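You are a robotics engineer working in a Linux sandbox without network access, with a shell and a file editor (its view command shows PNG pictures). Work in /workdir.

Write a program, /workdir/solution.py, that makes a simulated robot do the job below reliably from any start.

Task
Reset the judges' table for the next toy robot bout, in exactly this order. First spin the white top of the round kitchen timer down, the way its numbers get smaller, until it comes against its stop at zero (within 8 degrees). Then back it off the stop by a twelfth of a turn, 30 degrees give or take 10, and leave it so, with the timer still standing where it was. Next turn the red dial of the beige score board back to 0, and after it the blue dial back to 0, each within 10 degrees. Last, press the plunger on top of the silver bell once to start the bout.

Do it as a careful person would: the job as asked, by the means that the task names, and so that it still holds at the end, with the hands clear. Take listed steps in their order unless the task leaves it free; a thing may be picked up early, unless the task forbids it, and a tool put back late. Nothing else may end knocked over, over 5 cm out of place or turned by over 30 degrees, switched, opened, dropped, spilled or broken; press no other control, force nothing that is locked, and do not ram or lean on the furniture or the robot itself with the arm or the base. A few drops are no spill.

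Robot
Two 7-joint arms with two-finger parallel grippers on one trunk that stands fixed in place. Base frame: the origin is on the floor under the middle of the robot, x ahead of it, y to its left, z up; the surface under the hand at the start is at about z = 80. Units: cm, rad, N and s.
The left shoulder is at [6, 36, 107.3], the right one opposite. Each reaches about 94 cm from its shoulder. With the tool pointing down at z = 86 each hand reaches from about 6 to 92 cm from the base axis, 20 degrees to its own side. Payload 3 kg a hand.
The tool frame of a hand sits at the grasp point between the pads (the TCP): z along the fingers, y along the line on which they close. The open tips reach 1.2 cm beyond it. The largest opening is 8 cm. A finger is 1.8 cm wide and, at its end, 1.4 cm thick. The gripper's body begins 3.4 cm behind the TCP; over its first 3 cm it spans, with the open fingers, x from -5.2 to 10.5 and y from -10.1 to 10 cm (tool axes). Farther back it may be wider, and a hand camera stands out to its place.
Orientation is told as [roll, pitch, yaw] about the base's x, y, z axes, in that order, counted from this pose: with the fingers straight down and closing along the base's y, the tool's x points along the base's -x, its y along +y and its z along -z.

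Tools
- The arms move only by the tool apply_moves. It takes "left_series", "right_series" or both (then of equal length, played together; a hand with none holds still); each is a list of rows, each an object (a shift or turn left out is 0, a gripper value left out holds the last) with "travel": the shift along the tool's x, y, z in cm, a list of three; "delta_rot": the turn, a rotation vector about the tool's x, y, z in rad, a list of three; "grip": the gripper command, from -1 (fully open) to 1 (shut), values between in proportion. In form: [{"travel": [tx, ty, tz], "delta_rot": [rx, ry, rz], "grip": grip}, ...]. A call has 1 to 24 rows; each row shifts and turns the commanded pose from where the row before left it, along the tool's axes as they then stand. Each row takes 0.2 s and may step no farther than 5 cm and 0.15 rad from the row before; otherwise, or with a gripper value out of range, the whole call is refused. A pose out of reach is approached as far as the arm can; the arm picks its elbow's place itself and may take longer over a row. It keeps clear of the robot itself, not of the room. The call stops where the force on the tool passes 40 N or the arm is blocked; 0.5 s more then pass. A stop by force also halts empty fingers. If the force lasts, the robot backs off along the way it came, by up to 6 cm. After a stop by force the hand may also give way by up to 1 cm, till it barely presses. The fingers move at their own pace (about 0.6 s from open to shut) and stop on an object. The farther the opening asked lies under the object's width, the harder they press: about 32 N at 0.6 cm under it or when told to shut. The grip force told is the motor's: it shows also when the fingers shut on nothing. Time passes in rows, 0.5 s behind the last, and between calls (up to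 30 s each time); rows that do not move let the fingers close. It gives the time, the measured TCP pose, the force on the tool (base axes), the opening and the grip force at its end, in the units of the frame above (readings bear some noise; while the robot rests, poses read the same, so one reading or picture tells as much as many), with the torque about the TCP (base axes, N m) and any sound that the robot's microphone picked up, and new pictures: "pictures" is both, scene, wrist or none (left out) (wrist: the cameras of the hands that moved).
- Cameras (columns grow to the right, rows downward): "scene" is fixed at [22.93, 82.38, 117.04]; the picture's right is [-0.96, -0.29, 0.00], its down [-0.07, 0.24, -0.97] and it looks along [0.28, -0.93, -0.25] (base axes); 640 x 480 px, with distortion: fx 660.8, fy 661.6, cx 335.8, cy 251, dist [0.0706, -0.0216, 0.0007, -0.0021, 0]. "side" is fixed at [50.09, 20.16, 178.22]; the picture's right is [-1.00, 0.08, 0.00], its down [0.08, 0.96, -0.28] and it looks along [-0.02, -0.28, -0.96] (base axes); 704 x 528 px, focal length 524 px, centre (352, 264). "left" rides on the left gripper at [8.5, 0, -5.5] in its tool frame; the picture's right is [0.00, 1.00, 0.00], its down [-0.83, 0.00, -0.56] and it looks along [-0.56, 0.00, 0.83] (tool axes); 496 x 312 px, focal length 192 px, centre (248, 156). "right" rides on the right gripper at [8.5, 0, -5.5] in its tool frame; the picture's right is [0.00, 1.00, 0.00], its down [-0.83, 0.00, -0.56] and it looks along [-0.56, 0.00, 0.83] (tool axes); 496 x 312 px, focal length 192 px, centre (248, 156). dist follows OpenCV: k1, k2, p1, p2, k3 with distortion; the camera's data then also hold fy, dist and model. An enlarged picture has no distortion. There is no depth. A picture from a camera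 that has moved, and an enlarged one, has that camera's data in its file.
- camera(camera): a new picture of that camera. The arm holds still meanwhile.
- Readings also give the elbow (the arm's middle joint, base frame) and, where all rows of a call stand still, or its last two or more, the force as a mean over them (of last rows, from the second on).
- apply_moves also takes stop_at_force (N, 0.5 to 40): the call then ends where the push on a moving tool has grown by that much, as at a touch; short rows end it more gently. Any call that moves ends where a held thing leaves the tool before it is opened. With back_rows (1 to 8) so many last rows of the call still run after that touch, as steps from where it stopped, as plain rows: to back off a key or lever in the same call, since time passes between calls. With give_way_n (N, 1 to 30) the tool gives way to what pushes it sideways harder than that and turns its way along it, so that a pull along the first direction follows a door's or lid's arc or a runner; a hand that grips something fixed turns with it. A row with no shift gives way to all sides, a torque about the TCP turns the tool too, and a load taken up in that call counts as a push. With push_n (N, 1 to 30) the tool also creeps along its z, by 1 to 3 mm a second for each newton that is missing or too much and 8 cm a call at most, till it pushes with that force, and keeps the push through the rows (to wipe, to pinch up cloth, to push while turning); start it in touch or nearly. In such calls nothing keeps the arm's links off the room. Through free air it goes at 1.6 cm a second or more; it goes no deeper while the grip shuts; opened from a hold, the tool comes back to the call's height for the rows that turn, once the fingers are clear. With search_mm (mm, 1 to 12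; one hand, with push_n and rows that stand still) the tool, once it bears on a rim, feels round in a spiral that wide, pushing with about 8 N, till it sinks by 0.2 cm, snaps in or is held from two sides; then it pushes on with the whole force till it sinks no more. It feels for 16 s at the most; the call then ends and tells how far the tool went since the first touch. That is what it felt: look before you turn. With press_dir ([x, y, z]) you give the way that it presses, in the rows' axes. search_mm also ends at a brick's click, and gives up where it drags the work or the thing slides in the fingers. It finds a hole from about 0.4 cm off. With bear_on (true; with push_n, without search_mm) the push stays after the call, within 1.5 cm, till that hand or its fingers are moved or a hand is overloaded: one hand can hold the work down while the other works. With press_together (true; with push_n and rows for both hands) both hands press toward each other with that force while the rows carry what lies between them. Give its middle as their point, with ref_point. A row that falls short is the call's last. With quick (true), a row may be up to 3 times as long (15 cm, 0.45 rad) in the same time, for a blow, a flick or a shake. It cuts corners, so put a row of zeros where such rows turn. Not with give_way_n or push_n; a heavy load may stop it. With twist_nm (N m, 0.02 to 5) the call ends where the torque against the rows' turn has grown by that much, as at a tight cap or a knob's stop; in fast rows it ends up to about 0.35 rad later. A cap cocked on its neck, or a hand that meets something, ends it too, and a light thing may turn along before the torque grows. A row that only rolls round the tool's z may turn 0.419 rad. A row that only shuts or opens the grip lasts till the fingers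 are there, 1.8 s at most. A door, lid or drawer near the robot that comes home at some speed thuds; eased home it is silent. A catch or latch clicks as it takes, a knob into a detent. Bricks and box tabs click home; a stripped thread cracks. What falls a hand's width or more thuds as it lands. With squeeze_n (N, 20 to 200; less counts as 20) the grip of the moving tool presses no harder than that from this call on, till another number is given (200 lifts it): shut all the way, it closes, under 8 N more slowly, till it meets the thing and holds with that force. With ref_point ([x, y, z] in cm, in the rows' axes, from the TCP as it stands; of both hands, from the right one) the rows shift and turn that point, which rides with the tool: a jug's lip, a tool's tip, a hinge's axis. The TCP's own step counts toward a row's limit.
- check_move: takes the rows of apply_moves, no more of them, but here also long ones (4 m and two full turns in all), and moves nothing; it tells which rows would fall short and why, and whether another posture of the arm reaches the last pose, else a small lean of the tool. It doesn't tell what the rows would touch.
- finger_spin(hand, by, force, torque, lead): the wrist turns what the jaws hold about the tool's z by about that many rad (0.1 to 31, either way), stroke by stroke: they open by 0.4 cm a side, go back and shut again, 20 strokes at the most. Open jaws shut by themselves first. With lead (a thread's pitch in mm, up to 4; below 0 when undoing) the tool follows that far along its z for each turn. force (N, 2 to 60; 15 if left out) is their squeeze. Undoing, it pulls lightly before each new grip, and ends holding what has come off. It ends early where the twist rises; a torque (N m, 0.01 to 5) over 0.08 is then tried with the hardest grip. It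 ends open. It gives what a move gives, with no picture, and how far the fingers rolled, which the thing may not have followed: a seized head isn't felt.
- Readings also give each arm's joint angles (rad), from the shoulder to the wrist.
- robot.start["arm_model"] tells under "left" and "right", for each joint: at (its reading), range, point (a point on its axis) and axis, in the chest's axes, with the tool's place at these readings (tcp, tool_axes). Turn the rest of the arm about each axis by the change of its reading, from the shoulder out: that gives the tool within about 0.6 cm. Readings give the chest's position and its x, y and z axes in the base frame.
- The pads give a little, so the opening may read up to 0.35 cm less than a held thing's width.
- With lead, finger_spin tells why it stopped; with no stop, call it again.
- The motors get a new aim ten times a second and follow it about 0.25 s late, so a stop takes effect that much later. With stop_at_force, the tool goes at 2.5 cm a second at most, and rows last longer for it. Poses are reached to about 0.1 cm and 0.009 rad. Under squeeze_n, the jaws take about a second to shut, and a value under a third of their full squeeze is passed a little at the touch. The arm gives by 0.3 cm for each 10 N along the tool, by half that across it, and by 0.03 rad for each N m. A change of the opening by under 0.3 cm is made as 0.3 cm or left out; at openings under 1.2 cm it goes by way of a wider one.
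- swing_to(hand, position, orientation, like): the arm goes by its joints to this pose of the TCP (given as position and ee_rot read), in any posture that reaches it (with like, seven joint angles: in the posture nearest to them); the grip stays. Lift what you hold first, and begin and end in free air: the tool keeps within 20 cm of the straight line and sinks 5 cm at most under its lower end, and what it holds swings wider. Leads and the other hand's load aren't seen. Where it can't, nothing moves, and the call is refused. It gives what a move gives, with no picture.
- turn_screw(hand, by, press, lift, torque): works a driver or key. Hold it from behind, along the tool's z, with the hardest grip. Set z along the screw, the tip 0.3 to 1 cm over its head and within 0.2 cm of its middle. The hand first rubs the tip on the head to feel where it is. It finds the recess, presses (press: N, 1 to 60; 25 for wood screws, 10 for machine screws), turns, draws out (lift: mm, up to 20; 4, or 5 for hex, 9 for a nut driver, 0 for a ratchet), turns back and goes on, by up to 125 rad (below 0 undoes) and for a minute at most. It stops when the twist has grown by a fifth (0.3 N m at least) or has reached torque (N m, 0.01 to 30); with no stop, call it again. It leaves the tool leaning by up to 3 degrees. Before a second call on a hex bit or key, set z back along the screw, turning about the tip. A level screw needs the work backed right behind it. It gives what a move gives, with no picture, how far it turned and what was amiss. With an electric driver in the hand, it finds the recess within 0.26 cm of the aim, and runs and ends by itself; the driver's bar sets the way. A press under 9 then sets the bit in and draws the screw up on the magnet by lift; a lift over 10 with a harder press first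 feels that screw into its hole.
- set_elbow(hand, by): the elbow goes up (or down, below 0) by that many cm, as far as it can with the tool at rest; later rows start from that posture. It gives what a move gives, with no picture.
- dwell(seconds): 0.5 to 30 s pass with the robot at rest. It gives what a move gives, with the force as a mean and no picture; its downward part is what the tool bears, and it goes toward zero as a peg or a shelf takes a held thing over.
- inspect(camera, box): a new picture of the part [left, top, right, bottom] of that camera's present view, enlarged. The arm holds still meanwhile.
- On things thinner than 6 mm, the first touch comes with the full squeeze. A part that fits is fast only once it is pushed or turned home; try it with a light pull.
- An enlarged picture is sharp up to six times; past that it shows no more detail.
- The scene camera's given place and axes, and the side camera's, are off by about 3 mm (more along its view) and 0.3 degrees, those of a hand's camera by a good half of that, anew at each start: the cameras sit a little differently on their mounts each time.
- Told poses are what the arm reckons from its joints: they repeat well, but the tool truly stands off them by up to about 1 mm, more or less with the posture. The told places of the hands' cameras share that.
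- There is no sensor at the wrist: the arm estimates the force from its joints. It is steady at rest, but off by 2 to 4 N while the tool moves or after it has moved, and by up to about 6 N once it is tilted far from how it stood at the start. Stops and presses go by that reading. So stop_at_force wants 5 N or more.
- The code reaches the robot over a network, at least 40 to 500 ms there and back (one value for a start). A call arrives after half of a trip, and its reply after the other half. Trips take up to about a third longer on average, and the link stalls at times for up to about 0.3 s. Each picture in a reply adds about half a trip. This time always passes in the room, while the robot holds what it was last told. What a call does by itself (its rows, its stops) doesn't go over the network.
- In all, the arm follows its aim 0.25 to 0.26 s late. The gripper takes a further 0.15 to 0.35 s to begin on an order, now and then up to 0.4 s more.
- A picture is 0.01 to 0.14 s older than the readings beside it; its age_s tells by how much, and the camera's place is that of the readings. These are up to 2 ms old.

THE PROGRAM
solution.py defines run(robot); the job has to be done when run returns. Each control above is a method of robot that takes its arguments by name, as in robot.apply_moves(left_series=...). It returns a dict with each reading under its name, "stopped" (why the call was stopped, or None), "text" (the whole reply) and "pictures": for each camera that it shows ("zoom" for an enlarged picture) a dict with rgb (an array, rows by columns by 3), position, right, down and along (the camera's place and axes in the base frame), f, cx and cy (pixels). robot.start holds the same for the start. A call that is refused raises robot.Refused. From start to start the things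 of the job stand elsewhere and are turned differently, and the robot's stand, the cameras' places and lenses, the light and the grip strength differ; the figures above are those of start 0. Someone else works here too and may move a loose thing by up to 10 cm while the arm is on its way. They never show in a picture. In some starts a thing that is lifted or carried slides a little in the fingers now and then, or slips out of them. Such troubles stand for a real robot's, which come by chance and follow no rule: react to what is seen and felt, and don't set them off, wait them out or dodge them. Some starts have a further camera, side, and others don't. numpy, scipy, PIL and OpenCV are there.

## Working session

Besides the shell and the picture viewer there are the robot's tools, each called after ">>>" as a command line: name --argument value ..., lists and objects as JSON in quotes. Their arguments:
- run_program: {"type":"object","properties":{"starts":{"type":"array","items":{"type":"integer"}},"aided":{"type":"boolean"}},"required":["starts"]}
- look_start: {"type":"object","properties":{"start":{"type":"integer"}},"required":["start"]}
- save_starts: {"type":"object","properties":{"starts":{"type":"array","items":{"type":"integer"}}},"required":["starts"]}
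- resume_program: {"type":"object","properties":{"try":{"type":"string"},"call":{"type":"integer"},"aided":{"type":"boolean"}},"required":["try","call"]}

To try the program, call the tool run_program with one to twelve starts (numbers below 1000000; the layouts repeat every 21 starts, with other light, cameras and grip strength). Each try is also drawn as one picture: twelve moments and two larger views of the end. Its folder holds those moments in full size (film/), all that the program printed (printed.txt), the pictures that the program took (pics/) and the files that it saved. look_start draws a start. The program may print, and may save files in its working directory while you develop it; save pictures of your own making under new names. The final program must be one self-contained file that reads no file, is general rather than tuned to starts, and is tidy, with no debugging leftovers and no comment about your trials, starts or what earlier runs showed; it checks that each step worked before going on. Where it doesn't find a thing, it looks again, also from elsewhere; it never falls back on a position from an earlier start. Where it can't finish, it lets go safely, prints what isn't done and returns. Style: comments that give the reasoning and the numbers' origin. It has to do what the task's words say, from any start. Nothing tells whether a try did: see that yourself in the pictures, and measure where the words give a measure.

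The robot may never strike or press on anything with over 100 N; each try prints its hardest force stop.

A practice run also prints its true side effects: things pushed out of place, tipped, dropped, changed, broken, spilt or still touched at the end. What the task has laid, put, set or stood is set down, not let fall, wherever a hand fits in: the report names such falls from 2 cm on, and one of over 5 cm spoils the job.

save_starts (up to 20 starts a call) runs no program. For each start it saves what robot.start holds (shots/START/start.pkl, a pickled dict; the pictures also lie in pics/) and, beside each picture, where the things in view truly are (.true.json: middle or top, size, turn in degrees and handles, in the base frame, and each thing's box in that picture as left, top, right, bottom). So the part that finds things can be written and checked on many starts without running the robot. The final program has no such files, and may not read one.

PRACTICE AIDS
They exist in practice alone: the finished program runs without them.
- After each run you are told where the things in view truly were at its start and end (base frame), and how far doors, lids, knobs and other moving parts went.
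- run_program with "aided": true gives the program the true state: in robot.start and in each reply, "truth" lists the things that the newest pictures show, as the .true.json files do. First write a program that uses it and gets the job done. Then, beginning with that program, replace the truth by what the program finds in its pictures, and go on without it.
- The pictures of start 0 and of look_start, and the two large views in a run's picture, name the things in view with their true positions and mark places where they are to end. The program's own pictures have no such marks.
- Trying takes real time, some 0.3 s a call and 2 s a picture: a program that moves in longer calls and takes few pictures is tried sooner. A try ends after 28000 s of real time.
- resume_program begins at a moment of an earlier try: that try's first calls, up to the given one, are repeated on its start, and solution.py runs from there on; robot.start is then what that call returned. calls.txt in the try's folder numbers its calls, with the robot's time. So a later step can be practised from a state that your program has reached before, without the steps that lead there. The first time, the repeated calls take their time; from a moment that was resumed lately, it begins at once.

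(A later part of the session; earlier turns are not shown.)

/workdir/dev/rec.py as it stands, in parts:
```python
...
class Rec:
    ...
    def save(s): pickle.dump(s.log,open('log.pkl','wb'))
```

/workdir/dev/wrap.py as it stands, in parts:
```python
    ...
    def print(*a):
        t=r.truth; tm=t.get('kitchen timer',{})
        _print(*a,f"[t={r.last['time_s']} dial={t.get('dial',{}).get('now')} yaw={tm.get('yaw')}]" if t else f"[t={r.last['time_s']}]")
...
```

>>> run_program --starts '[105,211,317,423,529,635,741,847,953,1059,1165]'

```text
start 105: the program ran to its end; ended at 159 s after 92 calls; force stops 0; side effects: none; picture: runs/018_start105/film.png
truly, at the start (base frame, cm): dial middle [44.4, 27.6, 84.8], turned to 119.3 degrees (shut 0.0, open 355.0); red score dial middle [62.2, -8.3, 81.7], turned to 80.0 degrees (shut 0.0, open 200.0); blue score dial middle [62.6, -17.3, 81.7], turned to 40.0 degrees (shut 0.0, open 200.0); bell plunger middle [43.0, -6.5, 86.1], slid to -0.0 (shut 0.0, open 0.6); blue armour brick middle [58.2, 36.9, 84.2], turned 13.0 degrees; trophy cup middle [58.4, 22.0, 85.3], turned -97.0 degrees; grey scoop of the white robot middle [63.8, 38.2, 82.4], turned to -0.0 degrees (shut 0.0, open 70.0); white flipper toy robot middle [62.1, 37.8, 81.9], turned 13.0 degrees; white flipper toy robot front wheels middle [62.8, 38.0, 81.1], turned to -0.0 degrees (shut 0.0, open 360.0); white flipper toy robot rear wheels middle [58.5, 37.0, 81.1], turned to -0.0 degrees (shut 0.0, open 360.0); bout bell middle [43.0, -6.5, 82.6], turned -87.0 degrees; index card middle [76.8, -11.6, 80.0], turned -84.0 degrees; sponge middle [75.9, 41.4, 81.6]; kitchen timer middle [44.4, 27.6, 81.7], turned -138.0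 degrees; ink pad middle [91.5, -13.8, 80.8], turned -87.0 degrees; marker pen middle [84.2, -0.7, 80.9], turned -5.0 degrees
truly, at the end (base frame, cm): dial middle [44.4, 27.5, 84.8], turned to 27.1 degrees (shut 0.0, open 355.0); red score dial middle [61.9, -8.2, 81.7], turned to 0.7 degrees (shut 0.0, open 200.0); blue score dial middle [62.4, -17.3, 81.7], turned to 0.0 degrees (shut 0.0, open 200.0); bell plunger middle [43.0, -6.5, 86.1], slid to -0.0 (shut 0.0, open 0.6); blue armour brick middle [58.2, 36.9, 84.2], turned 13.0 degrees; white flipper toy robot rear wheels middle [58.5, 37.0, 81.1], turned to -0.0 degrees (shut 0.0, open 360.0); white flipper toy robot middle [62.1, 37.8, 81.9], turned 13.0 degrees; grey scoop of the white robot middle [63.8, 38.2, 82.4], turned to -0.0 degrees (shut 0.0, open 70.0); white flipper toy robot front wheels middle [62.8, 38.0, 81.1], turned to -0.0 degrees (shut 0.0, open 360.0); kitchen timer middle [44.4, 27.5, 81.7], turned -131.0 degrees; trophy cup middle [58.4, 22.0, 85.3], turned -97.0 degrees; sponge middle [75.9, 41.4, 81.6]; green flipper toy robot rear wheels middle [59.2, 74.4, 81.1], turned to -0.0 degrees (shut 0.0, open 360.0); green flipper toy robot middle [62.4, 76.2, 81.9], turned 28.0 degrees; grey scoop of the green robot middle [63.9, 77.0, 82.4], turned to -0.0 degrees (shut 0.0, open 70.0); green flipper toy robot front wheels middle [63.0, 76.5, 81.1], turned to -0.0 degrees (shut 0.0, open 360.0)
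truly, parts that move: dial turns from 0 (shut) to 355 (open) degrees: 119.3 at the start, -0 to 119.3 on the way, 27.1 at the end; red score dial turns from 0 (shut) to 200 (open) degrees: 80 at the start, 0.7 to 80 on the way, 0.7 at the end; blue score dial turns from 0 (shut) to 200 (open) degrees: 40 at the start, 0 to 40 on the way, 0 at the end; bell plunger slides from 0 (shut) to 6 (open) mm: -0 at the start, -0 to 6 on the way, -0 at the end; grey scoop of the white robot turns from 0 (shut) to 70 (open) degrees: -0 at the start, -0 to -0 on the way, -0 at the end; white flipper toy robot front wheels turns from 0 (shut) to 360 (open) degrees: -0 at the start, -0 to -0 on the way, -0 at the end; white flipper toy robot rear wheels turns from 0 (shut) to 360 (open) degrees: -0 at the start, -0 to -0 on the way, -0 at the end; green flipper toy robot rear wheels turns from 0 (shut) to 360 (open) degrees: -0 at the start, -0 to -0 on the way, -0 at the end
The timer shows 115.4 degrees.
The timer shows 0.8 degrees.
The timer shows 32.9 degrees.
The red dial is 79.5 degrees from 0.
The red dial is 0.5 degrees from 0.
The blue dial is 40.1 degrees from 0.
The blue dial is -0.2 degrees from 0.
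The bell is rung.
The table is reset; by now the timer is at about 27 degrees.

start 211: the program ran to its end; ended at 208 s after 101 calls; force stops 0; side effects: none; picture: runs/018_start211/film.png
truly, at the start (base frame, cm): dial middle [49.5, 8.9, 84.8], turned to 119.3 degrees (shut 0.0, open 355.0); red score dial middle [65.5, -8.2, 81.7], turned to 80.0 degrees (shut 0.0, open 200.0); blue score dial middle [65.9, -17.1, 81.7], turned to 40.0 degrees (shut 0.0, open 200.0); bell plunger middle [46.4, -6.4, 86.1], slid to -0.0 (shut 0.0, open 0.6); bout bell middle [46.4, -6.4, 82.6], turned -87.0 degrees; kitchen timer middle [49.5, 8.9, 81.7], turned 19.0 degrees; index card middle [80.2, -11.5, 80.0], turned -84.0 degrees; blue armour brick middle [61.6, 37.0, 84.2], turned 13.0 degrees; trophy cup middle [74.9, 5.2, 85.3], turned -97.0 degrees; white flipper toy robot rear wheels middle [61.9, 37.1, 81.1], turned to -0.0 degrees (shut 0.0, open 360.0); white flipper toy robot middle [65.5, 38.0, 81.9], turned 13.0 degrees; grey scoop of the white robot middle [67.2, 38.4, 82.4], turned to -0.0 degrees (shut 0.0, open 70.0); white flipper toy robot front wheels middle [66.2, 38.1, 81.1], turned to -0.0 degrees (shut 0.0, open 360.0); ink pad middle [94.9, -13.7, 80.8], turned -87.0 degrees
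truly, at the end (base frame, cm): dial middle [49.7, 8.6, 84.8], turned to 26.6 degrees (shut 0.0, open 355.0); red score dial middle [65.3, -8.0, 81.7], turned to 0.7 degrees (shut 0.0, open 200.0); blue score dial middle [65.8, -17.1, 81.7], turned to 0.1 degrees (shut 0.0, open 200.0); bell plunger middle [46.4, -6.4, 86.1], slid to -0.0 (shut 0.0, open 0.6); blue armour brick middle [61.6, 37.0, 84.2], turned 13.0 degrees; white flipper toy robot rear wheels middle [61.9, 37.1, 81.1], turned to -0.0 degrees (shut 0.0, open 360.0); white flipper toy robot middle [65.5, 38.0, 81.9], turned 13.0 degrees; grey scoop of the white robot middle [67.2, 38.4, 82.4], turned to -0.0 degrees (shut 0.0, open 70.0); white flipper toy robot front wheels middle [66.2, 38.1, 81.1], turned to -0.0 degrees (shut 0.0, open 360.0); sponge middle [79.3, 41.6, 81.6]; green flipper toy robot rear wheels middle [62.6, 74.6, 81.1], turned to -0.0 degrees (shut 0.0, open 360.0); green flipper toy robot middle [65.8, 76.3, 81.9], turned 28.0 degrees
truly, parts that move: dial turns from 0 (shut) to 355 (open) degrees: 119.3 at the start, -0 to 119.3 on the way, 26.6 at the end; red score dial turns from 0 (shut) to 200 (open) degrees: 80 at the start, 0.6 to 80 on the way, 0.7 at the end; blue score dial turns from 0 (shut) to 200 (open) degrees: 40 at the start, -0 to 40 on the way, 0.1 at the end; bell plunger slides from 0 (shut) to 6 (open) mm: -0 at the start, -0 to 6 on the way, -0 at the end; white flipper toy robot rear wheels turns from 0 (shut) to 360 (open) degrees: -0 at the start, -0 to -0 on the way, -0 at the end; grey scoop of the white robot turns from 0 (shut) to 70 (open) degrees: -0 at the start, -0 to -0 on the way, -0 at the end; white flipper toy robot front wheels turns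 from 0 (shut) to 360 (open) degrees: -0 at the start, -0 to -0 on the way, -0 at the end; green flipper toy robot rear wheels turns from 0 (shut) to 360 (open) degrees: -0 at the start, -0 to -0 on the way, -0 at the end
The timer shows 114.1 degrees.
The timer shows 0.9 degrees.
The timer shows 35.3 degrees.
The red dial is 79.5 degrees from 0.
The red dial is 0.5 degrees from 0.
The blue dial is 40.2 degrees from 0.
The blue dial is -0.3 degrees from 0.
The bell is rung.
The table is reset; by now the timer is at about 27 degrees.

start 317: the program ran to its end; ended at 148 s after 83 calls; force stops 0; side effects: none; picture: runs/018_start317/film.png
truly, at the start (base frame, cm): dial middle [37.0, 15.1, 84.8], turned to 119.3 degrees (shut 0.0, open 355.0); red score dial middle [63.1, -9.5, 81.7], turned to 80.0 degrees (shut 0.0, open 200.0); blue score dial middle [63.4, -18.5, 81.7], turned to 40.0 degrees (shut 0.0, open 200.0); bell plunger middle [44.0, -7.4, 86.1], slid to -0.0 (shut 0.0, open 0.6); blue armour brick middle [59.7, 35.8, 84.2], turned 12.0 degrees; grey scoop of the white robot middle [65.4, 37.0, 82.4], turned to -0.0 degrees (shut 0.0, open 70.0); white flipper toy robot middle [63.7, 36.7, 81.9], turned 12.0 degrees; white flipper toy robot rear wheels middle [60.1, 35.9, 81.1], turned to -0.0 degrees (shut 0.0, open 360.0); white flipper toy robot front wheels middle [64.4, 36.8, 81.1], turned to -0.0 degrees (shut 0.0, open 360.0); trophy cup middle [63.5, 3.4, 85.3], turned -98.0 degrees; sponge middle [77.5, 40.0, 81.6]; kitchen timer middle [37.0, 15.1, 81.7], turned 119.0 degrees; index card middle [77.7, -13.0, 80.0], turned -85.0 degrees; bout bell middle [44.0, -7.4, 82.6], turned -88.0 degrees
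truly, at the end (base frame, cm): dial middle [37.1, 14.9, 84.8], turned to 28.6 degrees (shut 0.0, open 355.0); red score dial middle [62.8, -9.3, 81.7], turned to 0.9 degrees (shut 0.0, open 200.0); blue score dial middle [63.2, -18.4, 81.7], turned to 0.0 degrees (shut 0.0, open 200.0); bell plunger middle [44.0, -7.4, 86.1], slid to -0.0 (shut 0.0, open 0.6); blue armour brick middle [59.7, 35.8, 84.2], turned 12.0 degrees; white flipper toy robot rear wheels middle [60.1, 35.9, 81.1], turned to -0.0 degrees (shut 0.0, open 360.0); white flipper toy robot middle [63.7, 36.7, 81.9], turned 12.0 degrees; grey scoop of the white robot middle [65.4, 37.0, 82.4], turned to -0.0 degrees (shut 0.0, open 70.0); white flipper toy robot front wheels middle [64.4, 36.8, 81.1], turned to -0.0 degrees (shut 0.0, open 360.0); sponge middle [77.5, 40.0, 81.6]; green flipper toy robot middle [64.5, 75.0, 81.9], turned 27.0 degrees; kitchen timer middle [37.1, 14.9, 81.7], turned 126.0 degrees; green flipper toy robot front wheels middle [65.2, 75.3, 81.1], turned to -0.0 degrees (shut 0.0, open 360.0)
truly, parts that move: dial turns from 0 (shut) to 355 (open) degrees: 119.3 at the start, -0 to 119.3 on the way, 28.6 at the end; red score dial turns from 0 (shut) to 200 (open) degrees: 80 at the start, 0.9 to 80 on the way, 0.9 at the end; blue score dial turns from 0 (shut) to 200 (open) degrees: 40 at the start, -0 to 40 on the way, 0 at the end; bell plunger slides from 0 (shut) to 6 (open) mm: -0 at the start, -0 to 6 on the way, -0 at the end; grey scoop of the white robot turns from 0 (shut) to 70 (open) degrees: -0 at the start, -0 to -0 on the way, -0 at the end; white flipper toy robot rear wheels turns from 0 (shut) to 360 (open) degrees: -0 at the start, -0 to -0 on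 the way, -0 at the end; white flipper toy robot front wheels turns from 0 (shut) to 360 (open) degrees: -0 at the start, -0 to -0 on the way, -0 at the end; green flipper toy robot front wheels turns from 0 (shut) to 360 (open) degrees: -0 at the start, -0 to -0 on the way, -0 at the end
The timer shows 116.8 degrees.
The timer shows 0.8 degrees.
The timer shows 35.9 degrees.
The red dial is 79.0 degrees from 0.
The red dial is 0.8 degrees from 0.
The blue dial is 40.1 degrees from 0.
The blue dial is 0.0 degrees from 0.
The bell is rung.
The table is reset; by now the timer is at about 29 degrees.

start 423: the program ran to its end; ended at 158 s after 91 calls; force stops 0; side effects: none; picture: runs/018_start423/film.png
truly, at the start (base frame, cm): dial middle [39.1, 13.5, 84.8], turned to 119.3 degrees (shut 0.0, open 355.0); red score dial middle [59.7, -16.3, 81.7], turned to 80.0 degrees (shut 0.0, open 200.0); blue score dial middle [58.7, -25.2, 81.7], turned to 40.0 degrees (shut 0.0, open 200.0); bell plunger middle [41.0, -11.5, 86.1], slid to -0.0 (shut 0.0, open 0.6); trophy cup middle [59.7, 4.2, 85.3], turned -106.0 degrees; blue armour brick middle [62.7, 29.0, 84.2], turned 4.0 degrees; grey scoop of the white robot middle [68.5, 29.4, 82.4], turned to -0.0 degrees (shut 0.0, open 70.0); white flipper toy robot middle [66.8, 29.3, 81.9], turned 4.0 degrees; white flipper toy robot front wheels middle [67.5, 29.4, 81.1], turned to -0.0 degrees (shut 0.0, open 360.0); white flipper toy robot rear wheels middle [63.1, 29.0, 81.1], turned to -0.0 degrees (shut 0.0, open 360.0); sponge middle [80.9, 30.7, 81.6]; bout bell middle [41.0, -11.5, 82.6], turned -96.0 degrees; index card middle [73.7, -21.8, 80.0], turned -93.0 degrees; rubber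 stamp middle [89.5, -4.3, 83.8], turned -88.0 degrees; kitchen timer middle [39.1, 13.5, 81.7], turned -128.0 degrees; marker pen middle [82.7, -12.2, 80.9], turned -14.0 degrees
truly, at the end (base frame, cm): dial middle [39.3, 13.2, 84.8], turned to 26.9 degrees (shut 0.0, open 355.0); red score dial middle [59.4, -16.1, 81.7], turned to 0.5 degrees (shut 0.0, open 200.0); blue score dial middle [58.5, -25.2, 81.7], turned to -0.0 degrees (shut 0.0, open 200.0); bell plunger middle [41.0, -11.5, 86.1], slid to -0.0 (shut 0.0, open 0.6); blue armour brick middle [62.7, 29.0, 84.2], turned 4.0 degrees; white flipper toy robot rear wheels middle [63.1, 29.0, 81.1], turned to -0.0 degrees (shut 0.0, open 360.0); white flipper toy robot middle [66.8, 29.3, 81.9], turned 4.0 degrees; grey scoop of the white robot middle [68.5, 29.4, 82.4], turned to -0.0 degrees (shut 0.0, open 70.0); white flipper toy robot front wheels middle [67.5, 29.4, 81.1], turned to -0.0 degrees (shut 0.0, open 360.0); kitchen timer middle [39.3, 13.2, 81.7], turned -125.0 degrees
truly, parts that move: dial turns from 0 (shut) to 355 (open) degrees: 119.3 at the start, -0 to 119.3 on the way, 26.9 at the end; red score dial turns from 0 (shut) to 200 (open) degrees: 80 at the start, 0.5 to 80 on the way, 0.5 at the end; blue score dial turns from 0 (shut) to 200 (open) degrees: 40 at the start, -0 to 40 on the way, -0 at the end; bell plunger slides from 0 (shut) to 6 (open) mm: -0 at the start, -0 to 6 on the way, -0 at the end; grey scoop of the white robot turns from 0 (shut) to 70 (open) degrees: -0 at the start, -0 to -0 on the way, -0 at the end; white flipper toy robot front wheels turns from 0 (shut) to 360 (open) degrees: -0 at the start, -0 to -0 on the way, -0 at the end; white flipper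 toy robot rear wheels turns from 0 (shut) to 360 (open) degrees: -0 at the start, -0 to -0 on the way, -0 at the end
The timer shows 114.4 degrees.
The timer shows 0.7 degrees.
The timer shows 33.0 degrees.
The red dial is 79.4 degrees from 0.
The red dial is 0.4 degrees from 0.
The blue dial is 40.4 degrees from 0.
The blue dial is 0.2 degrees from 0.
The bell is rung.
The table is reset; by now the timer is at about 26 degrees.

start 529: the program ran to its end; ended at 214 s after 110 calls; force stops 1, the hardest at 40 N; side effects: none; picture: runs/018_start529/film.png
truly, at the start (base frame, cm): dial middle [45.7, 9.9, 84.8], turned to 119.3 degrees (shut 0.0, open 355.0); red score dial middle [63.2, -6.7, 81.7], turned to 80.0 degrees (shut 0.0, open 200.0); blue score dial middle [63.9, -15.7, 81.7], turned to 40.0 degrees (shut 0.0, open 200.0); bell plunger middle [44.0, -5.4, 86.1], slid to -0.0 (shut 0.0, open 0.6); trophy cup middle [59.2, 17.2, 85.3], turned -95.0 degrees; blue armour brick middle [58.0, 38.3, 84.2], turned 15.0 degrees; grey scoop of the white robot middle [63.6, 39.8, 82.4], turned to -0.0 degrees (shut 0.0, open 70.0); kitchen timer middle [45.7, 9.9, 81.7], turned 51.0 degrees; white flipper toy robot middle [62.0, 39.4, 81.9], turned 15.0 degrees; white flipper toy robot rear wheels middle [58.4, 38.4, 81.1], turned to -0.0 degrees (shut 0.0, open 360.0); white flipper toy robot front wheels middle [62.7, 39.6, 81.1], turned to -0.0 degrees (shut 0.0, open 360.0); rubber stamp middle [90.4, 10.4, 83.8], turned -77.0 degrees; marker pen middle [85.1, 1.5, 80.9], turned -3.0 degrees; bout bell middle [44.0, -5.4, 82.6], turned -85.0 degrees; sponge middle [75.6, 43.3, 81.6]; index card middle [78.0, -9.7, 80.0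], turned -82.0 degrees
truly, at the end (base frame, cm): dial middle [46.1, 9.7, 84.8], turned to 25.9 degrees (shut 0.0, open 355.0); red score dial middle [63.0, -6.6, 81.7], turned to 0.2 degrees (shut 0.0, open 200.0); blue score dial middle [63.7, -15.7, 81.7], turned to -0.0 degrees (shut 0.0, open 200.0); bell plunger middle [44.0, -5.4, 86.1], slid to -0.0 (shut 0.0, open 0.6); blue armour brick middle [58.0, 38.3, 84.2], turned 15.0 degrees; white flipper toy robot rear wheels middle [58.4, 38.4, 81.1], turned to -0.0 degrees (shut 0.0, open 360.0); white flipper toy robot middle [62.0, 39.4, 81.9], turned 15.0 degrees; grey scoop of the white robot middle [63.6, 39.8, 82.4], turned to -0.0 degrees (shut 0.0, open 70.0); white flipper toy robot front wheels middle [62.7, 39.6, 81.1], turned to -0.0 degrees (shut 0.0, open 360.0); sponge middle [75.6, 43.3, 81.6]; trophy cup middle [59.2, 17.2, 85.3], turned -95.0 degrees
truly, parts that move: dial turns from 0 (shut) to 355 (open) degrees: 119.3 at the start, -0 to 119.3 on the way, 25.9 at the end; red score dial turns from 0 (shut) to 200 (open) degrees: 80 at the start, 0.2 to 80 on the way, 0.2 at the end; blue score dial turns from 0 (shut) to 200 (open) degrees: 40 at the start, -0 to 40 on the way, -0 at the end; bell plunger slides from 0 (shut) to 6 (open) mm: -0 at the start, -0 to 4.7 on the way, -0 at the end; grey scoop of the white robot turns from 0 (shut) to 70 (open) degrees: -0 at the start, -0 to -0 on the way, -0 at the end; white flipper toy robot rear wheels turns from 0 (shut) to 360 (open) degrees: -0 at the start, -0 to -0 on the way, -0 at the end; white flipper toy robot front wheels turns from 0 (shut) to 360 (open) degrees: -0 at the start, -0 to -0 on the way, -0 at the end
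The timer shows 115.8 degrees.
The timer shows 0.7 degrees.
The timer shows 31.1 degrees.
The timer shows 33.8 degrees.
The red dial is 79.5 degrees from 0.
The red dial is -0.0 degrees from 0.
The blue dial is 40.3 degrees from 0.
The blue dial is -0.2 degrees from 0.
The bell is rung.
The table is reset; by now the timer is at about 26 degrees.

start 635: the program ran to its end; ended at 149 s after 84 calls; force stops 0; side effects: none; picture: runs/018_start635/film.png
truly, at the start (base frame, cm): dial middle [33.9, 35.2, 84.8], turned to 119.3 degrees (shut 0.0, open 355.0); red score dial middle [65.6, -14.6, 81.7], turned to 80.0 degrees (shut 0.0, open 200.0); blue score dial middle [65.8, -23.6, 81.7], turned to 40.0 degrees (shut 0.0, open 200.0); bell plunger middle [46.5, -12.3, 86.1], slid to -0.0 (shut 0.0, open 0.6); blue armour brick middle [62.7, 30.7, 84.2], turned 12.0 degrees; white flipper toy robot middle [66.8, 31.5, 81.9], turned 12.0 degrees; trophy cup middle [62.7, 13.6, 85.3], turned -98.0 degrees; white flipper toy robot rear wheels middle [63.1, 30.8, 81.1], turned to -0.0 degrees (shut 0.0, open 360.0); grey scoop of the white robot middle [68.4, 31.9, 82.4], turned to -0.0 degrees (shut 0.0, open 70.0); white flipper toy robot front wheels middle [67.4, 31.7, 81.1], turned to -0.0 degrees (shut 0.0, open 360.0); bout bell middle [46.5, -12.3, 82.6], turned -88.0 degrees; index card middle [80.2, -18.3, 80.0], turned -85.0 degrees; sponge middle [80.6, 34.7, 81.6]; kitchen timer middle [33.9, 35.2, 81.7], turned 117.0 degrees; ink pad middle [94.7, -20.8, 80.8], turned -88.0 degrees; marker pen middle [87.9, -7.6, 80.9], turned -6.0 degrees
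truly, at the end (base frame, cm): dial middle [34.0, 35.1, 84.8], turned to 29.8 degrees (shut 0.0, open 355.0); red score dial middle [65.3, -14.5, 81.7], turned to -0.0 degrees (shut 0.0, open 200.0); blue score dial middle [65.6, -23.6, 81.7], turned to 0.0 degrees (shut 0.0, open 200.0); bell plunger middle [46.6, -12.3, 86.1], slid to -0.0 (shut 0.0, open 0.6); kitchen timer middle [34.0, 35.1, 81.7], turned 125.0 degrees; blue armour brick middle [62.7, 30.7, 84.2], turned 12.0 degrees; white flipper toy robot rear wheels middle [63.1, 30.8, 81.1], turned to -0.0 degrees (shut 0.0, open 360.0); white flipper toy robot middle [66.8, 31.5, 81.9], turned 12.0 degrees; grey scoop of the white robot middle [68.4, 31.9, 82.4], turned to -0.0 degrees (shut 0.0, open 70.0); blue armour brick middle [64.3, 68.0, 84.2], turned 27.0 degrees; white flipper toy robot front wheels middle [67.4, 31.7, 81.1], turned to -0.0 degrees (shut 0.0, open 360.0); green flipper toy robot rear wheels middle [64.7, 68.2, 81.1], turned to -0.0 degrees (shut 0.0, open 360.0); green flipper toy robot middle [68.0, 69.8, 81.9], turned 27.0 degrees; grey scoop of the green robot middle [69.5, 70.6, 82.4], turned to -0.0 degrees (shut 0.0, open 70.0); green flipper toy robot front wheels middle [68.6, 70.2, 81.1], turned to -0.0 degrees (shut 0.0, open 360.0); bout bell middle [46.6, -12.3, 82.6], turned -88.0 degrees
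truly, parts that move: dial turns from 0 (shut) to 355 (open) degrees: 119.3 at the start, -0 to 119.3 on the way, 29.8 at the end; red score dial turns from 0 (shut) to 200 (open) degrees: 80 at the start, -0 to 80 on the way, -0 at the end; blue score dial turns from 0 (shut) to 200 (open) degrees: 40 at the start, 0 to 40.1 on the way, 0 at the end; bell plunger slides from 0 (shut) to 6 (open) mm: -0 at the start, -0 to 5.8 on the way, -0 at the end; white flipper toy robot rear wheels turns from 0 (shut) to 360 (open) degrees: -0 at the start, -0 to -0 on the way, -0 at the end; grey scoop of the white robot turns from 0 (shut) to 70 (open) degrees: -0 at the start, -0 to -0 on the way, -0 at the end; white flipper toy robot front wheels turns from 0 (shut) to 360 (open) degrees: -0 at the start, -0 to -0 on the way, -0 at the end; green flipper toy robot rear wheels turns from 0 (shut) to 360 (open) degrees: -0 at the start, -0 to -0 on the way, -0 at the end
The timer shows 116.5 degrees.
The timer shows 0.6 degrees.
The timer shows 35.9 degrees.
The red dial is 79.7 degrees from 0.
The red dial is -0.2 degrees from 0.
The blue dial is 40.0 degrees from 0.
The blue dial is -0.2 degrees from 0.
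The bell is rung.
The table is reset; by now the timer is at about 30 degrees.

start 741: the program ran to its end; ended at 130 s after 86 calls; force stops 0; side effects: none; picture: runs/018_start741/film.png
truly, at the start (base frame, cm): dial middle [39.9, 46.2, 84.8], turned to 119.2 degrees (shut 0.0, open 355.0); red score dial middle [67.7, -1.7, 81.7], turned to 80.0 degrees (shut 0.0, open 200.0); blue score dial middle [68.5, -10.7, 81.7], turned to 40.0 degrees (shut 0.0, open 200.0); bell plunger middle [48.5, -0.7, 86.1], slid to -0.0 (shut 0.0, open 0.6); blue armour brick middle [61.8, 43.3, 84.2], turned 16.0 degrees; trophy cup middle [63.1, 24.0, 85.3], turned -94.0 degrees; white flipper toy robot middle [65.7, 44.4, 81.9], turned 16.0 degrees; grey scoop of the white robot middle [67.4, 44.8, 82.4], turned to -0.0 degrees (shut 0.0, open 70.0); index card middle [82.5, -4.4, 80.0], turned -81.0 degrees; sponge middle [79.3, 48.5, 81.6]; kitchen timer middle [39.9, 46.2, 81.7], turned 30.0 degrees; bout bell middle [48.5, -0.7, 82.6], turned -84.0 degrees; ink pad middle [97.2, -6.0, 80.8], turned -84.0 degrees; marker pen middle [89.4, 6.8, 80.9], turned -2.0 degrees
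truly, at the end (base frame, cm): dial middle [40.0, 46.2, 84.8], turned to 30.0 degrees (shut 0.0, open 355.0); red score dial middle [67.4, -1.6, 81.7], turned to 0.8 degrees (shut 0.0, open 200.0); blue score dial middle [68.3, -10.7, 81.7], turned to 0.0 degrees (shut 0.0, open 200.0); bell plunger middle [48.5, -0.7, 86.1], slid to -0.0 (shut 0.0, open 0.6); kitchen timer middle [40.0, 46.2, 81.7], turned 35.0 degrees; blue armour brick middle [61.8, 43.3, 84.2], turned 16.0 degrees; white flipper toy robot middle [65.7, 44.4, 81.9], turned 16.0 degrees; grey scoop of the white robot middle [67.4, 44.8, 82.4], turned to -0.0 degrees (shut 0.0, open 70.0); trophy cup middle [63.1, 24.0, 85.3], turned -94.0 degrees; sponge middle [79.3, 48.5, 81.6]
truly, parts that move: dial turns from 0 (shut) to 355 (open) degrees: 119.2 at the start, -0 to 119.2 on the way, 30 at the end; red score dial turns from 0 (shut) to 200 (open) degrees: 80 at the start, 0.8 to 80 on the way, 0.8 at the end; blue score dial turns from 0 (shut) to 200 (open) degrees: 40 at the start, -0 to 40 on the way, 0 at the end; bell plunger slides from 0 (shut) to 6 (open) mm: -0 at the start, -0 to 6 on the way, -0 at the end; grey scoop of the white robot turns from 0 (shut) to 70 (open) degrees: -0 at the start, -0 to -0 on the way, -0 at the end; white flipper toy robot rear wheels turns from 0 (shut) to 360 (open) degrees: -0 at the start, -0 to -0 on the way, -0 at the end; kitchen scale tare button slides from 0 (shut) to 2 (open) mm: -0 at the start, -0 to -0 on the way, -0 at the end
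The timer shows 115.8 degrees.
The timer shows 0.6 degrees.
The timer shows 35.4 degrees.
The red dial is 79.6 degrees from 0.
The red dial is 0.7 degrees from 0.
The blue dial is 40.3 degrees from 0.
The blue dial is 0.1 degrees from 0.
The bell is rung.
The table is reset; by now the timer is at about 30 degrees.

start 847: the program ran to its end; ended at 169 s after 92 calls; force stops 0; side effects: none; picture: runs/018_start847/film.png
truly, at the start (base frame, cm): dial middle [42.7, 26.5, 84.8], turned to 119.3 degrees (shut 0.0, open 355.0); red score dial middle [66.8, -16.3, 81.7], turned to 80.0 degrees (shut 0.0, open 200.0); blue score dial middle [65.9, -25.3, 81.7], turned to 40.0 degrees (shut 0.0, open 200.0); bell plunger middle [48.1, -11.9, 86.1], slid to -0.0 (shut 0.0, open 0.6); trophy cup middle [66.7, 6.8, 85.3], turned -105.0 degrees; blue armour brick middle [69.2, 29.0, 84.2], turned 5.0 degrees; kitchen timer middle [42.7, 26.5, 81.7], turned 37.0 degrees; white flipper toy robot rear wheels middle [69.6, 29.0, 81.1], turned to -0.0 degrees (shut 0.0, open 360.0); bout bell middle [48.1, -11.9, 82.6], turned -95.0 degrees; white flipper toy robot middle [73.2, 29.3, 81.9], turned 5.0 degrees; grey scoop of the white robot middle [74.9, 29.5, 82.4], turned to -0.0 degrees (shut 0.0, open 70.0); index card middle [80.9, -21.7, 80.0], turned -92.0 degrees
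truly, at the end (base frame, cm): dial middle [42.6, 26.7, 84.8], turned to 25.4 degrees (shut 0.0, open 355.0); red score dial middle [66.5, -16.2, 81.7], turned to 0.4 degrees (shut 0.0, open 200.0); blue score dial middle [65.8, -25.3, 81.7], turned to 0.0 degrees (shut 0.0, open 200.0); bell plunger middle [48.1, -11.9, 86.1], slid to -0.0 (shut 0.0, open 0.6); kitchen timer middle [42.6, 26.7, 81.7], turned 158.0 degrees; blue armour brick middle [69.2, 29.0, 84.2], turned 5.0 degrees; white flipper toy robot rear wheels middle [69.6, 29.0, 81.1], turned to -0.0 degrees (shut 0.0, open 360.0); white flipper toy robot middle [73.2, 29.3, 81.9], turned 5.0 degrees; grey scoop of the white robot middle [74.9, 29.5, 82.4], turned to -0.0 degrees (shut 0.0, open 70.0); blue armour brick middle [75.1, 65.8, 84.2], turned 20.0 degrees; bout bell middle [48.1, -11.9, 82.6], turned -95.0 degrees; green flipper toy robot rear wheels middle [75.4, 66.0, 81.1], turned to -0.0 degrees (shut 0.0, open 360.0)
truly, parts that move: dial turns from 0 (shut) to 355 (open) degrees: 119.3 at the start, 0 to 119.3 on the way, 25.4 at the end; red score dial turns from 0 (shut) to 200 (open) degrees: 80 at the start, 0.4 to 80 on the way, 0.4 at the end; blue score dial turns from 0 (shut) to 200 (open) degrees: 40 at the start, -0 to 40 on the way, 0 at the end; bell plunger slides from 0 (shut) to 6 (open) mm: -0 at the start, -0 to 6 on the way, -0 at the end; white flipper toy robot rear wheels turns from 0 (shut) to 360 (open) degrees: -0 at the start, -0 to -0 on the way, -0 at the end; grey scoop of the white robot turns from 0 (shut) to 70 (open) degrees: -0 at the start, -0 to -0 on the way, -0 at the end; green flipper toy robot rear wheels turns from 0 (shut) to 360 (open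) degrees: -0 at the start, -0 to -0 on the way, -0 at the end; white flipper toy robot front wheels turns from 0 (shut) to 360 (open) degrees: -0 at the start, -0 to -0 on the way, -0 at the end
The timer shows 231.2 degrees.
The timer shows 1.0 degrees.
The timer shows 32.3 degrees.
The red dial is 79.6 degrees from 0.
The red dial is 0.3 degrees from 0.
The blue dial is 40.5 degrees from 0.
The blue dial is 0.2 degrees from 0.
The bell is rung.
The table is reset; by now the timer is at about 26 degrees.

start 953: the program ran to its end; ended at 199 s after 95 calls; force stops 1, the hardest at 40 N; side effects: none; picture: runs/018_start953/film.png
truly, at the start (base frame, cm): dial middle [40.5, 34.4, 84.8], turned to 119.3 degrees (shut 0.0, open 355.0); red score dial middle [69.0, -4.2, 81.7], turned to 80.0 degrees (shut 0.0, open 200.0); blue score dial middle [69.8, -13.2, 81.7], turned to 40.0 degrees (shut 0.0, open 200.0); bell plunger middle [49.8, -3.2, 86.1], slid to -0.0 (shut 0.0, open 0.6); blue armour brick middle [63.1, 40.8, 84.2], turned 16.0 degrees; white flipper toy robot rear wheels middle [63.5, 40.9, 81.1], turned to -0.0 degrees (shut 0.0, open 360.0); kitchen timer middle [40.5, 34.4, 81.7], turned 130.0 degrees; white flipper toy robot middle [67.0, 41.9, 81.9], turned 16.0 degrees; grey scoop of the white robot middle [68.7, 42.3, 82.4], turned to -0.0 degrees (shut 0.0, open 70.0); bout bell middle [49.8, -3.2, 82.6], turned -84.0 degrees; trophy cup middle [70.3, 8.8, 85.3], turned -94.0 degrees; index card middle [83.8, -6.9, 80.0], turned -81.0 degrees; sponge middle [80.6, 46.0, 81.6]
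truly, at the end (base frame, cm): dial middle [40.7, 34.3, 84.8], turned to 26.2 degrees (shut 0.0, open 355.0); red score dial middle [68.8, -4.1, 81.7], turned to 0.5 degrees (shut 0.0, open 200.0); blue score dial middle [69.7, -13.2, 81.7], turned to 0.0 degrees (shut 0.0, open 200.0); bell plunger middle [49.8, -3.2, 86.1], slid to -0.0 (shut 0.0, open 0.6); blue armour brick middle [63.1, 40.8, 84.2], turned 16.0 degrees; kitchen timer middle [40.7, 34.3, 81.7], turned 136.0 degrees; white flipper toy robot rear wheels middle [63.5, 40.9, 81.1], turned to -0.0 degrees (shut 0.0, open 360.0); white flipper toy robot middle [67.0, 41.9, 81.9], turned 16.0 degrees; grey scoop of the white robot middle [68.7, 42.3, 82.4], turned to -0.0 degrees (shut 0.0, open 70.0); sponge middle [80.6, 46.0, 81.6]
truly, parts that move: dial turns from 0 (shut) to 355 (open) degrees: 119.3 at the start, -0 to 119.3 on the way, 26.2 at the end; red score dial turns from 0 (shut) to 200 (open) degrees: 80 at the start, 0.5 to 80 on the way, 0.5 at the end; blue score dial turns from 0 (shut) to 200 (open) degrees: 40 at the start, 0 to 40 on the way, 0 at the end; bell plunger slides from 0 (shut) to 6 (open) mm: -0 at the start, -0 to 5.2 on the way, -0 at the end; white flipper toy robot rear wheels turns from 0 (shut) to 360 (open) degrees: -0 at the start, -0 to -0 on the way, -0 at the end; grey scoop of the white robot turns from 0 (shut) to 70 (open) degrees: -0 at the start, -0 to -0 on the way, -0 at the end; white flipper toy robot front wheels turns from 0 (shut) to 360 (open) degrees: -0 at the start, -0 to -0 on the way, -0 at the end
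The timer shows 113.9 degrees.
The timer shows 0.9 degrees.
The timer shows 35.3 degrees.
The red dial is 79.4 degrees from 0.
The red dial is 0.4 degrees from 0.
The blue dial is 40.3 degrees from 0.
The blue dial is 0.0 degrees from 0.
The bell is rung.
The table is reset; by now the timer is at about 26 degrees.

start 1059: the program ran to its end; ended at 149 s after 89 calls; force stops 0; side effects: none; picture: runs/018_start1059/film.png
truly, at the start (base frame, cm): dial middle [35.4, 29.5, 84.8], turned to 119.3 degrees (shut 0.0, open 355.0); red score dial middle [64.2, -10.4, 81.7], turned to 80.0 degrees (shut 0.0, open 200.0); blue score dial middle [65.0, -19.3, 81.7], turned to 40.0 degrees (shut 0.0, open 200.0); bell plunger middle [45.0, -9.4, 86.1], slid to -0.0 (shut 0.0, open 0.6); trophy cup middle [60.6, 5.3, 85.3], turned -94.0 degrees; blue armour brick middle [58.3, 34.6, 84.2], turned 16.0 degrees; white flipper toy robot rear wheels middle [58.7, 34.7, 81.1], turned to -0.0 degrees (shut 0.0, open 360.0); white flipper toy robot middle [62.3, 35.7, 81.9], turned 16.0 degrees; kitchen timer middle [35.4, 29.5, 81.7], turned -104.0 degrees; grey scoop of the white robot middle [63.9, 36.2, 82.4], turned to -0.0 degrees (shut 0.0, open 70.0); white flipper toy robot front wheels middle [62.9, 35.9, 81.1], turned to -0.0 degrees (shut 0.0, open 360.0); bout bell middle [45.0, -9.4, 82.6], turned -84.0 degrees; sponge middle [75.8, 39.9, 81.6]
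truly, at the end (base frame, cm): dial middle [35.4, 29.5, 84.8], turned to 30.8 degrees (shut 0.0, open 355.0); red score dial middle [63.9, -10.2, 81.7], turned to 0.3 degrees (shut 0.0, open 200.0); blue score dial middle [64.8, -19.3, 81.7], turned to 0.0 degrees (shut 0.0, open 200.0); bell plunger middle [44.9, -9.4, 86.1], slid to -0.0 (shut 0.0, open 0.6); blue armour brick middle [58.3, 34.6, 84.2], turned 16.0 degrees; white flipper toy robot rear wheels middle [58.7, 34.7, 81.1], turned to -0.0 degrees (shut 0.0, open 360.0); white flipper toy robot middle [62.3, 35.7, 81.9], turned 16.0 degrees; grey scoop of the white robot middle [63.9, 36.2, 82.4], turned to -0.0 degrees (shut 0.0, open 70.0); white flipper toy robot front wheels middle [62.9, 35.9, 81.1], turned to -0.0 degrees (shut 0.0, open 360.0); kitchen timer middle [35.4, 29.5, 81.7], turned -98.0 degrees; sponge middle [75.8, 39.9, 81.6]
truly, parts that move: dial turns from 0 (shut) to 355 (open) degrees: 119.3 at the start, -0 to 119.3 on the way, 30.8 at the end; red score dial turns from 0 (shut) to 200 (open) degrees: 80 at the start, 0.2 to 80 on the way, 0.3 at the end; blue score dial turns from 0 (shut) to 200 (open) degrees: 40 at the start, -0 to 40 on the way, 0 at the end; bell plunger slides from 0 (shut) to 6 (open) mm: -0 at the start, -0 to 6 on the way, -0 at the end; white flipper toy robot rear wheels turns from 0 (shut) to 360 (open) degrees: -0 at the start, -0 to -0 on the way, -0 at the end; grey scoop of the white robot turns from 0 (shut) to 70 (open) degrees: -0 at the start, -0 to -0 on the way, -0 at the end; white flipper toy robot front wheels turns from 0 (shut) to 360 (open) degrees: -0 at the start, -0 to -0 on the way, -0 at the end
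The timer shows 116.1 degrees.
The timer shows 0.2 degrees.
The timer shows 37.4 degrees.
The red dial is 79.7 degrees from 0.
The red dial is 0.3 degrees from 0.
The blue dial is 40.3 degrees from 0.
The blue dial is -0.0 degrees from 0.
The bell is rung.
The table is reset; by now the timer is at about 31 degrees.

start 1165: the program ran to its end; ended at 172 s after 98 calls; force stops 0; side effects: none; picture: runs/018_start1165/film.png
truly, at the start (base frame, cm): dial middle [33.3, 2.4, 84.8], turned to 119.3 degrees (shut 0.0, open 355.0); red score dial middle [66.8, -19.0, 81.7], turned to 80.0 degrees (shut 0.0, open 200.0); blue score dial middle [66.5, -28.0, 81.7], turned to 40.0 degrees (shut 0.0, open 200.0); bell plunger middle [47.8, -15.7, 86.1], slid to -0.0 (shut 0.0, open 0.6); trophy cup middle [65.2, -0.3, 85.3], turned -101.0 degrees; bout bell middle [47.8, -15.7, 82.6], turned -91.0 degrees; kitchen timer middle [33.3, 2.4, 81.7], turned -3.0 degrees; blue armour brick middle [66.4, 26.4, 84.2], turned 9.0 degrees; white flipper toy robot rear wheels middle [66.8, 26.4, 81.1], turned to -0.0 degrees (shut 0.0, open 360.0); white flipper toy robot middle [70.5, 27.0, 81.9], turned 9.0 degrees
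truly, at the end (base frame, cm): dial middle [33.5, 2.0, 84.8], turned to 28.2 degrees (shut 0.0, open 355.0); red score dial middle [66.5, -18.8, 81.7], turned to -0.0 degrees (shut 0.0, open 200.0); blue score dial middle [66.3, -28.0, 81.7], turned to -0.0 degrees (shut 0.0, open 200.0); bell plunger middle [47.8, -15.7, 86.1], slid to -0.0 (shut 0.0, open 0.6); blue armour brick middle [66.4, 26.4, 84.2], turned 9.0 degrees; blue armour brick middle [70.0, 63.5, 84.2], turned 24.0 degrees; white flipper toy robot rear wheels middle [66.8, 26.4, 81.1], turned to -0.0 degrees (shut 0.0, open 360.0); white flipper toy robot middle [70.5, 27.0, 81.9], turned 9.0 degrees; green flipper toy robot rear wheels middle [70.4, 63.7, 81.1], turned to -0.0 degrees (shut 0.0, open 360.0); grey scoop of the white robot middle [72.1, 27.2, 82.4], turned to -0.0 degrees (shut 0.0, open 70.0); bout bell middle [47.8, -15.7, 82.6], turned -91.0 degrees; white flipper toy robot front wheels middle [71.1, 27.1, 81.1], turned to -0.0 degrees (shut 0.0, open 360.0); green flipper toy robot middle [73.8, 65.2, 81.9], turned 24.0 degrees; grey scoop of the green robot middle [75.3, 65.9, 82.4], turned to -0.0 degrees (shut 0.0, open 70.0); green flipper toy robot front wheels middle [74.4, 65.5, 81.1], turned to -0.0 degrees (shut 0.0, open 360.0)
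truly, parts that move: dial turns from 0 (shut) to 355 (open) degrees: 119.3 at the start, -0 to 119.3 on the way, 28.2 at the end; red score dial turns from 0 (shut) to 200 (open) degrees: 80 at the start, -0 to 80 on the way, -0 at the end; blue score dial turns from 0 (shut) to 200 (open) degrees: 40 at the start, -0 to 40 on the way, -0 at the end; bell plunger slides from 0 (shut) to 6 (open) mm: -0 at the start, -0 to 6 on the way, -0 at the end; white flipper toy robot rear wheels turns from 0 (shut) to 360 (open) degrees: -0 at the start, -0 to -0 on the way, -0 at the end; green flipper toy robot rear wheels turns from 0 (shut) to 360 (open) degrees: -0 at the start, -0 to -0 on the way, -0 at the end; grey scoop of the white robot turns from 0 (shut) to 70 (open) degrees: -0 at the start, -0 to -0 on the way, -0 at the end; white flipper toy robot front wheels turns from 0 (shut) to 360 (open) degrees: -0 at the start, -0 to -0 on the way, -0 at the end
The timer shows 114.9 degrees.
The timer shows 0.4 degrees.
The timer shows 31.7 degrees.
The timer shows 34.9 degrees.
The red dial is 79.6 degrees from 0.
The red dial is 0.1 degrees from 0.
The blue dial is 40.3 degrees from 0.
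The blue dial is -0.1 degrees from 0.
The bell is rung.
The table is reset; by now the timer is at about 28 degrees.
```

```bash
cd /workdir && for s in 529 953; do echo == $s; ls runs/018_start$s; grep -n -i -E "stop|force" runs/018_start$s/calls.txt | cut -c1-260 | tail -12; tail -8 runs/018_start$s/calls.txt | cut -c1-300; done; ls runs/018_start847/pics | head -60
```

```text
== 529
calls.txt
film
film.png
pics
printed.txt
solution.py
103 202.6 s apply_moves
104 202.9 s inspect
105 204.8 s apply_moves
106 205.0 s inspect
107 207.9 s apply_moves
108 209.6 s apply_moves
109 210.9 s apply_moves
110 214.1 s apply_moves
== 953
calls.txt
film
film.png
pics
printed.txt
solution.py
88 184.9 s apply_moves
89 185.3 s inspect
90 188.0 s apply_moves
91 188.4 s inspect
92 191.5 s apply_moves
93 193.5 s apply_moves
94 195.0 s apply_moves
95 198.7 s apply_moves
000_left.json
000_left.png
000_right.json
000_right.png
000_scene.json
000_scene.png
000_side.json
000_side.png
003_zoom.json
003_zoom.png
004_zoom.json
004_zoom.png
006_zoom.json
006_zoom.png
007_zoom.json
007_zoom.png
008_zoom.json
008_zoom.png
009_zoom.json
009_zoom.png
010_zoom.json
010_zoom.png
011_zoom.json
011_zoom.png
012_zoom.json
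012_zoom.png
016_zoom.json
016_zoom.png
017_zoom.json
017_zoom.png
022_zoom.json
022_zoom.png
023_zoom.json
023_zoom.png
026_zoom.json
026_zoom.png
027_zoom.json
027_zoom.png
032_zoom.json
032_zoom.png
034_zoom.json
034_zoom.png
037_zoom.json
037_zoom.png
040_zoom.json
040_zoom.png
053_zoom.json
053_zoom.png
056_zoom.json
056_zoom.png
058_zoom.json
058_zoom.png
060_zoom.json
060_zoom.png
071_zoom.json
071_zoom.png
075_zoom.json
075_zoom.png
077_zoom.json
077_zoom.png
```

```bash
cd /workdir && cat runs/018_start847/calls.txt | head -45 | tr '\n' ';'; cat runs/018_start847/pics/026_zoom.json; python3 - <<'E'
from PIL import Image
import glob
fs=[f'runs/018_start847/pics/{n:03d}_zoom.png' for n in (26,27,32,34,37,40)]
ims=[Image.open(f) for f in fs]; print([i.size for i in ims])
W=Image.new('RGB',(1500,1000))
for k,i in enumerate(ims): W.paste(i.resize((500,500)),(k%3*500,k//3*500))
W.save('dev/t.png')
E
```

```text
1 2.6 s apply_moves;2 4.8 s apply_moves;3 5.0 s inspect;4 5.3 s inspect;5 5.7 s inspect;6 6.0 s inspect;7 6.3 s inspect;8 6.6 s inspect;9 6.8 s inspect;10 7.1 s inspect;11 7.4 s inspect;12 10.2 s apply_moves;13 12.8 s apply_moves;14 13.0 s inspect;15 13.3 s inspect;16 16.1 s apply_moves;17 21.8 s apply_moves;18 22.9 s apply_moves;19 23.0 s inspect;20 23.3 s inspect;21 28.9 s apply_moves;22 29.1 s inspect;23 29.4 s inspect;24 32.3 s apply_moves;25 37.8 s apply_moves;26 39.3 s apply_moves;27 39.5 s inspect;28 42.1 s apply_moves;29 42.3 s inspect;30 47.1 s apply_moves;31 47.2 s inspect;32 52.7 s apply_moves;33 52.9 s inspect;34 57.0 s apply_moves;35 58.6 s apply_moves;36 60.1 s apply_moves;37 61.6 s apply_moves;38 67.1 s apply_moves;39 69.0 s apply_moves;40 70.7 s apply_moves;41 76.2 s apply_moves;42 80.2 s apply_moves;43 80.4 s inspect;44 82.0 s apply_moves;45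 82.2 s inspect;{"position": [66.18, -21.26, 105.05], "right": [-0.2373, 0.9715, 0.0044], "down": [0.9407, 0.2287, 0.2505], "along": [0.2423, 0.0636, -0.9682], "f": 981.1, "cx": 63.9, "cy": 347.8, "age_s": 0.043}[(496, 312), (496, 312), (496, 312), (496, 312), (496, 312), (496, 312)]
```

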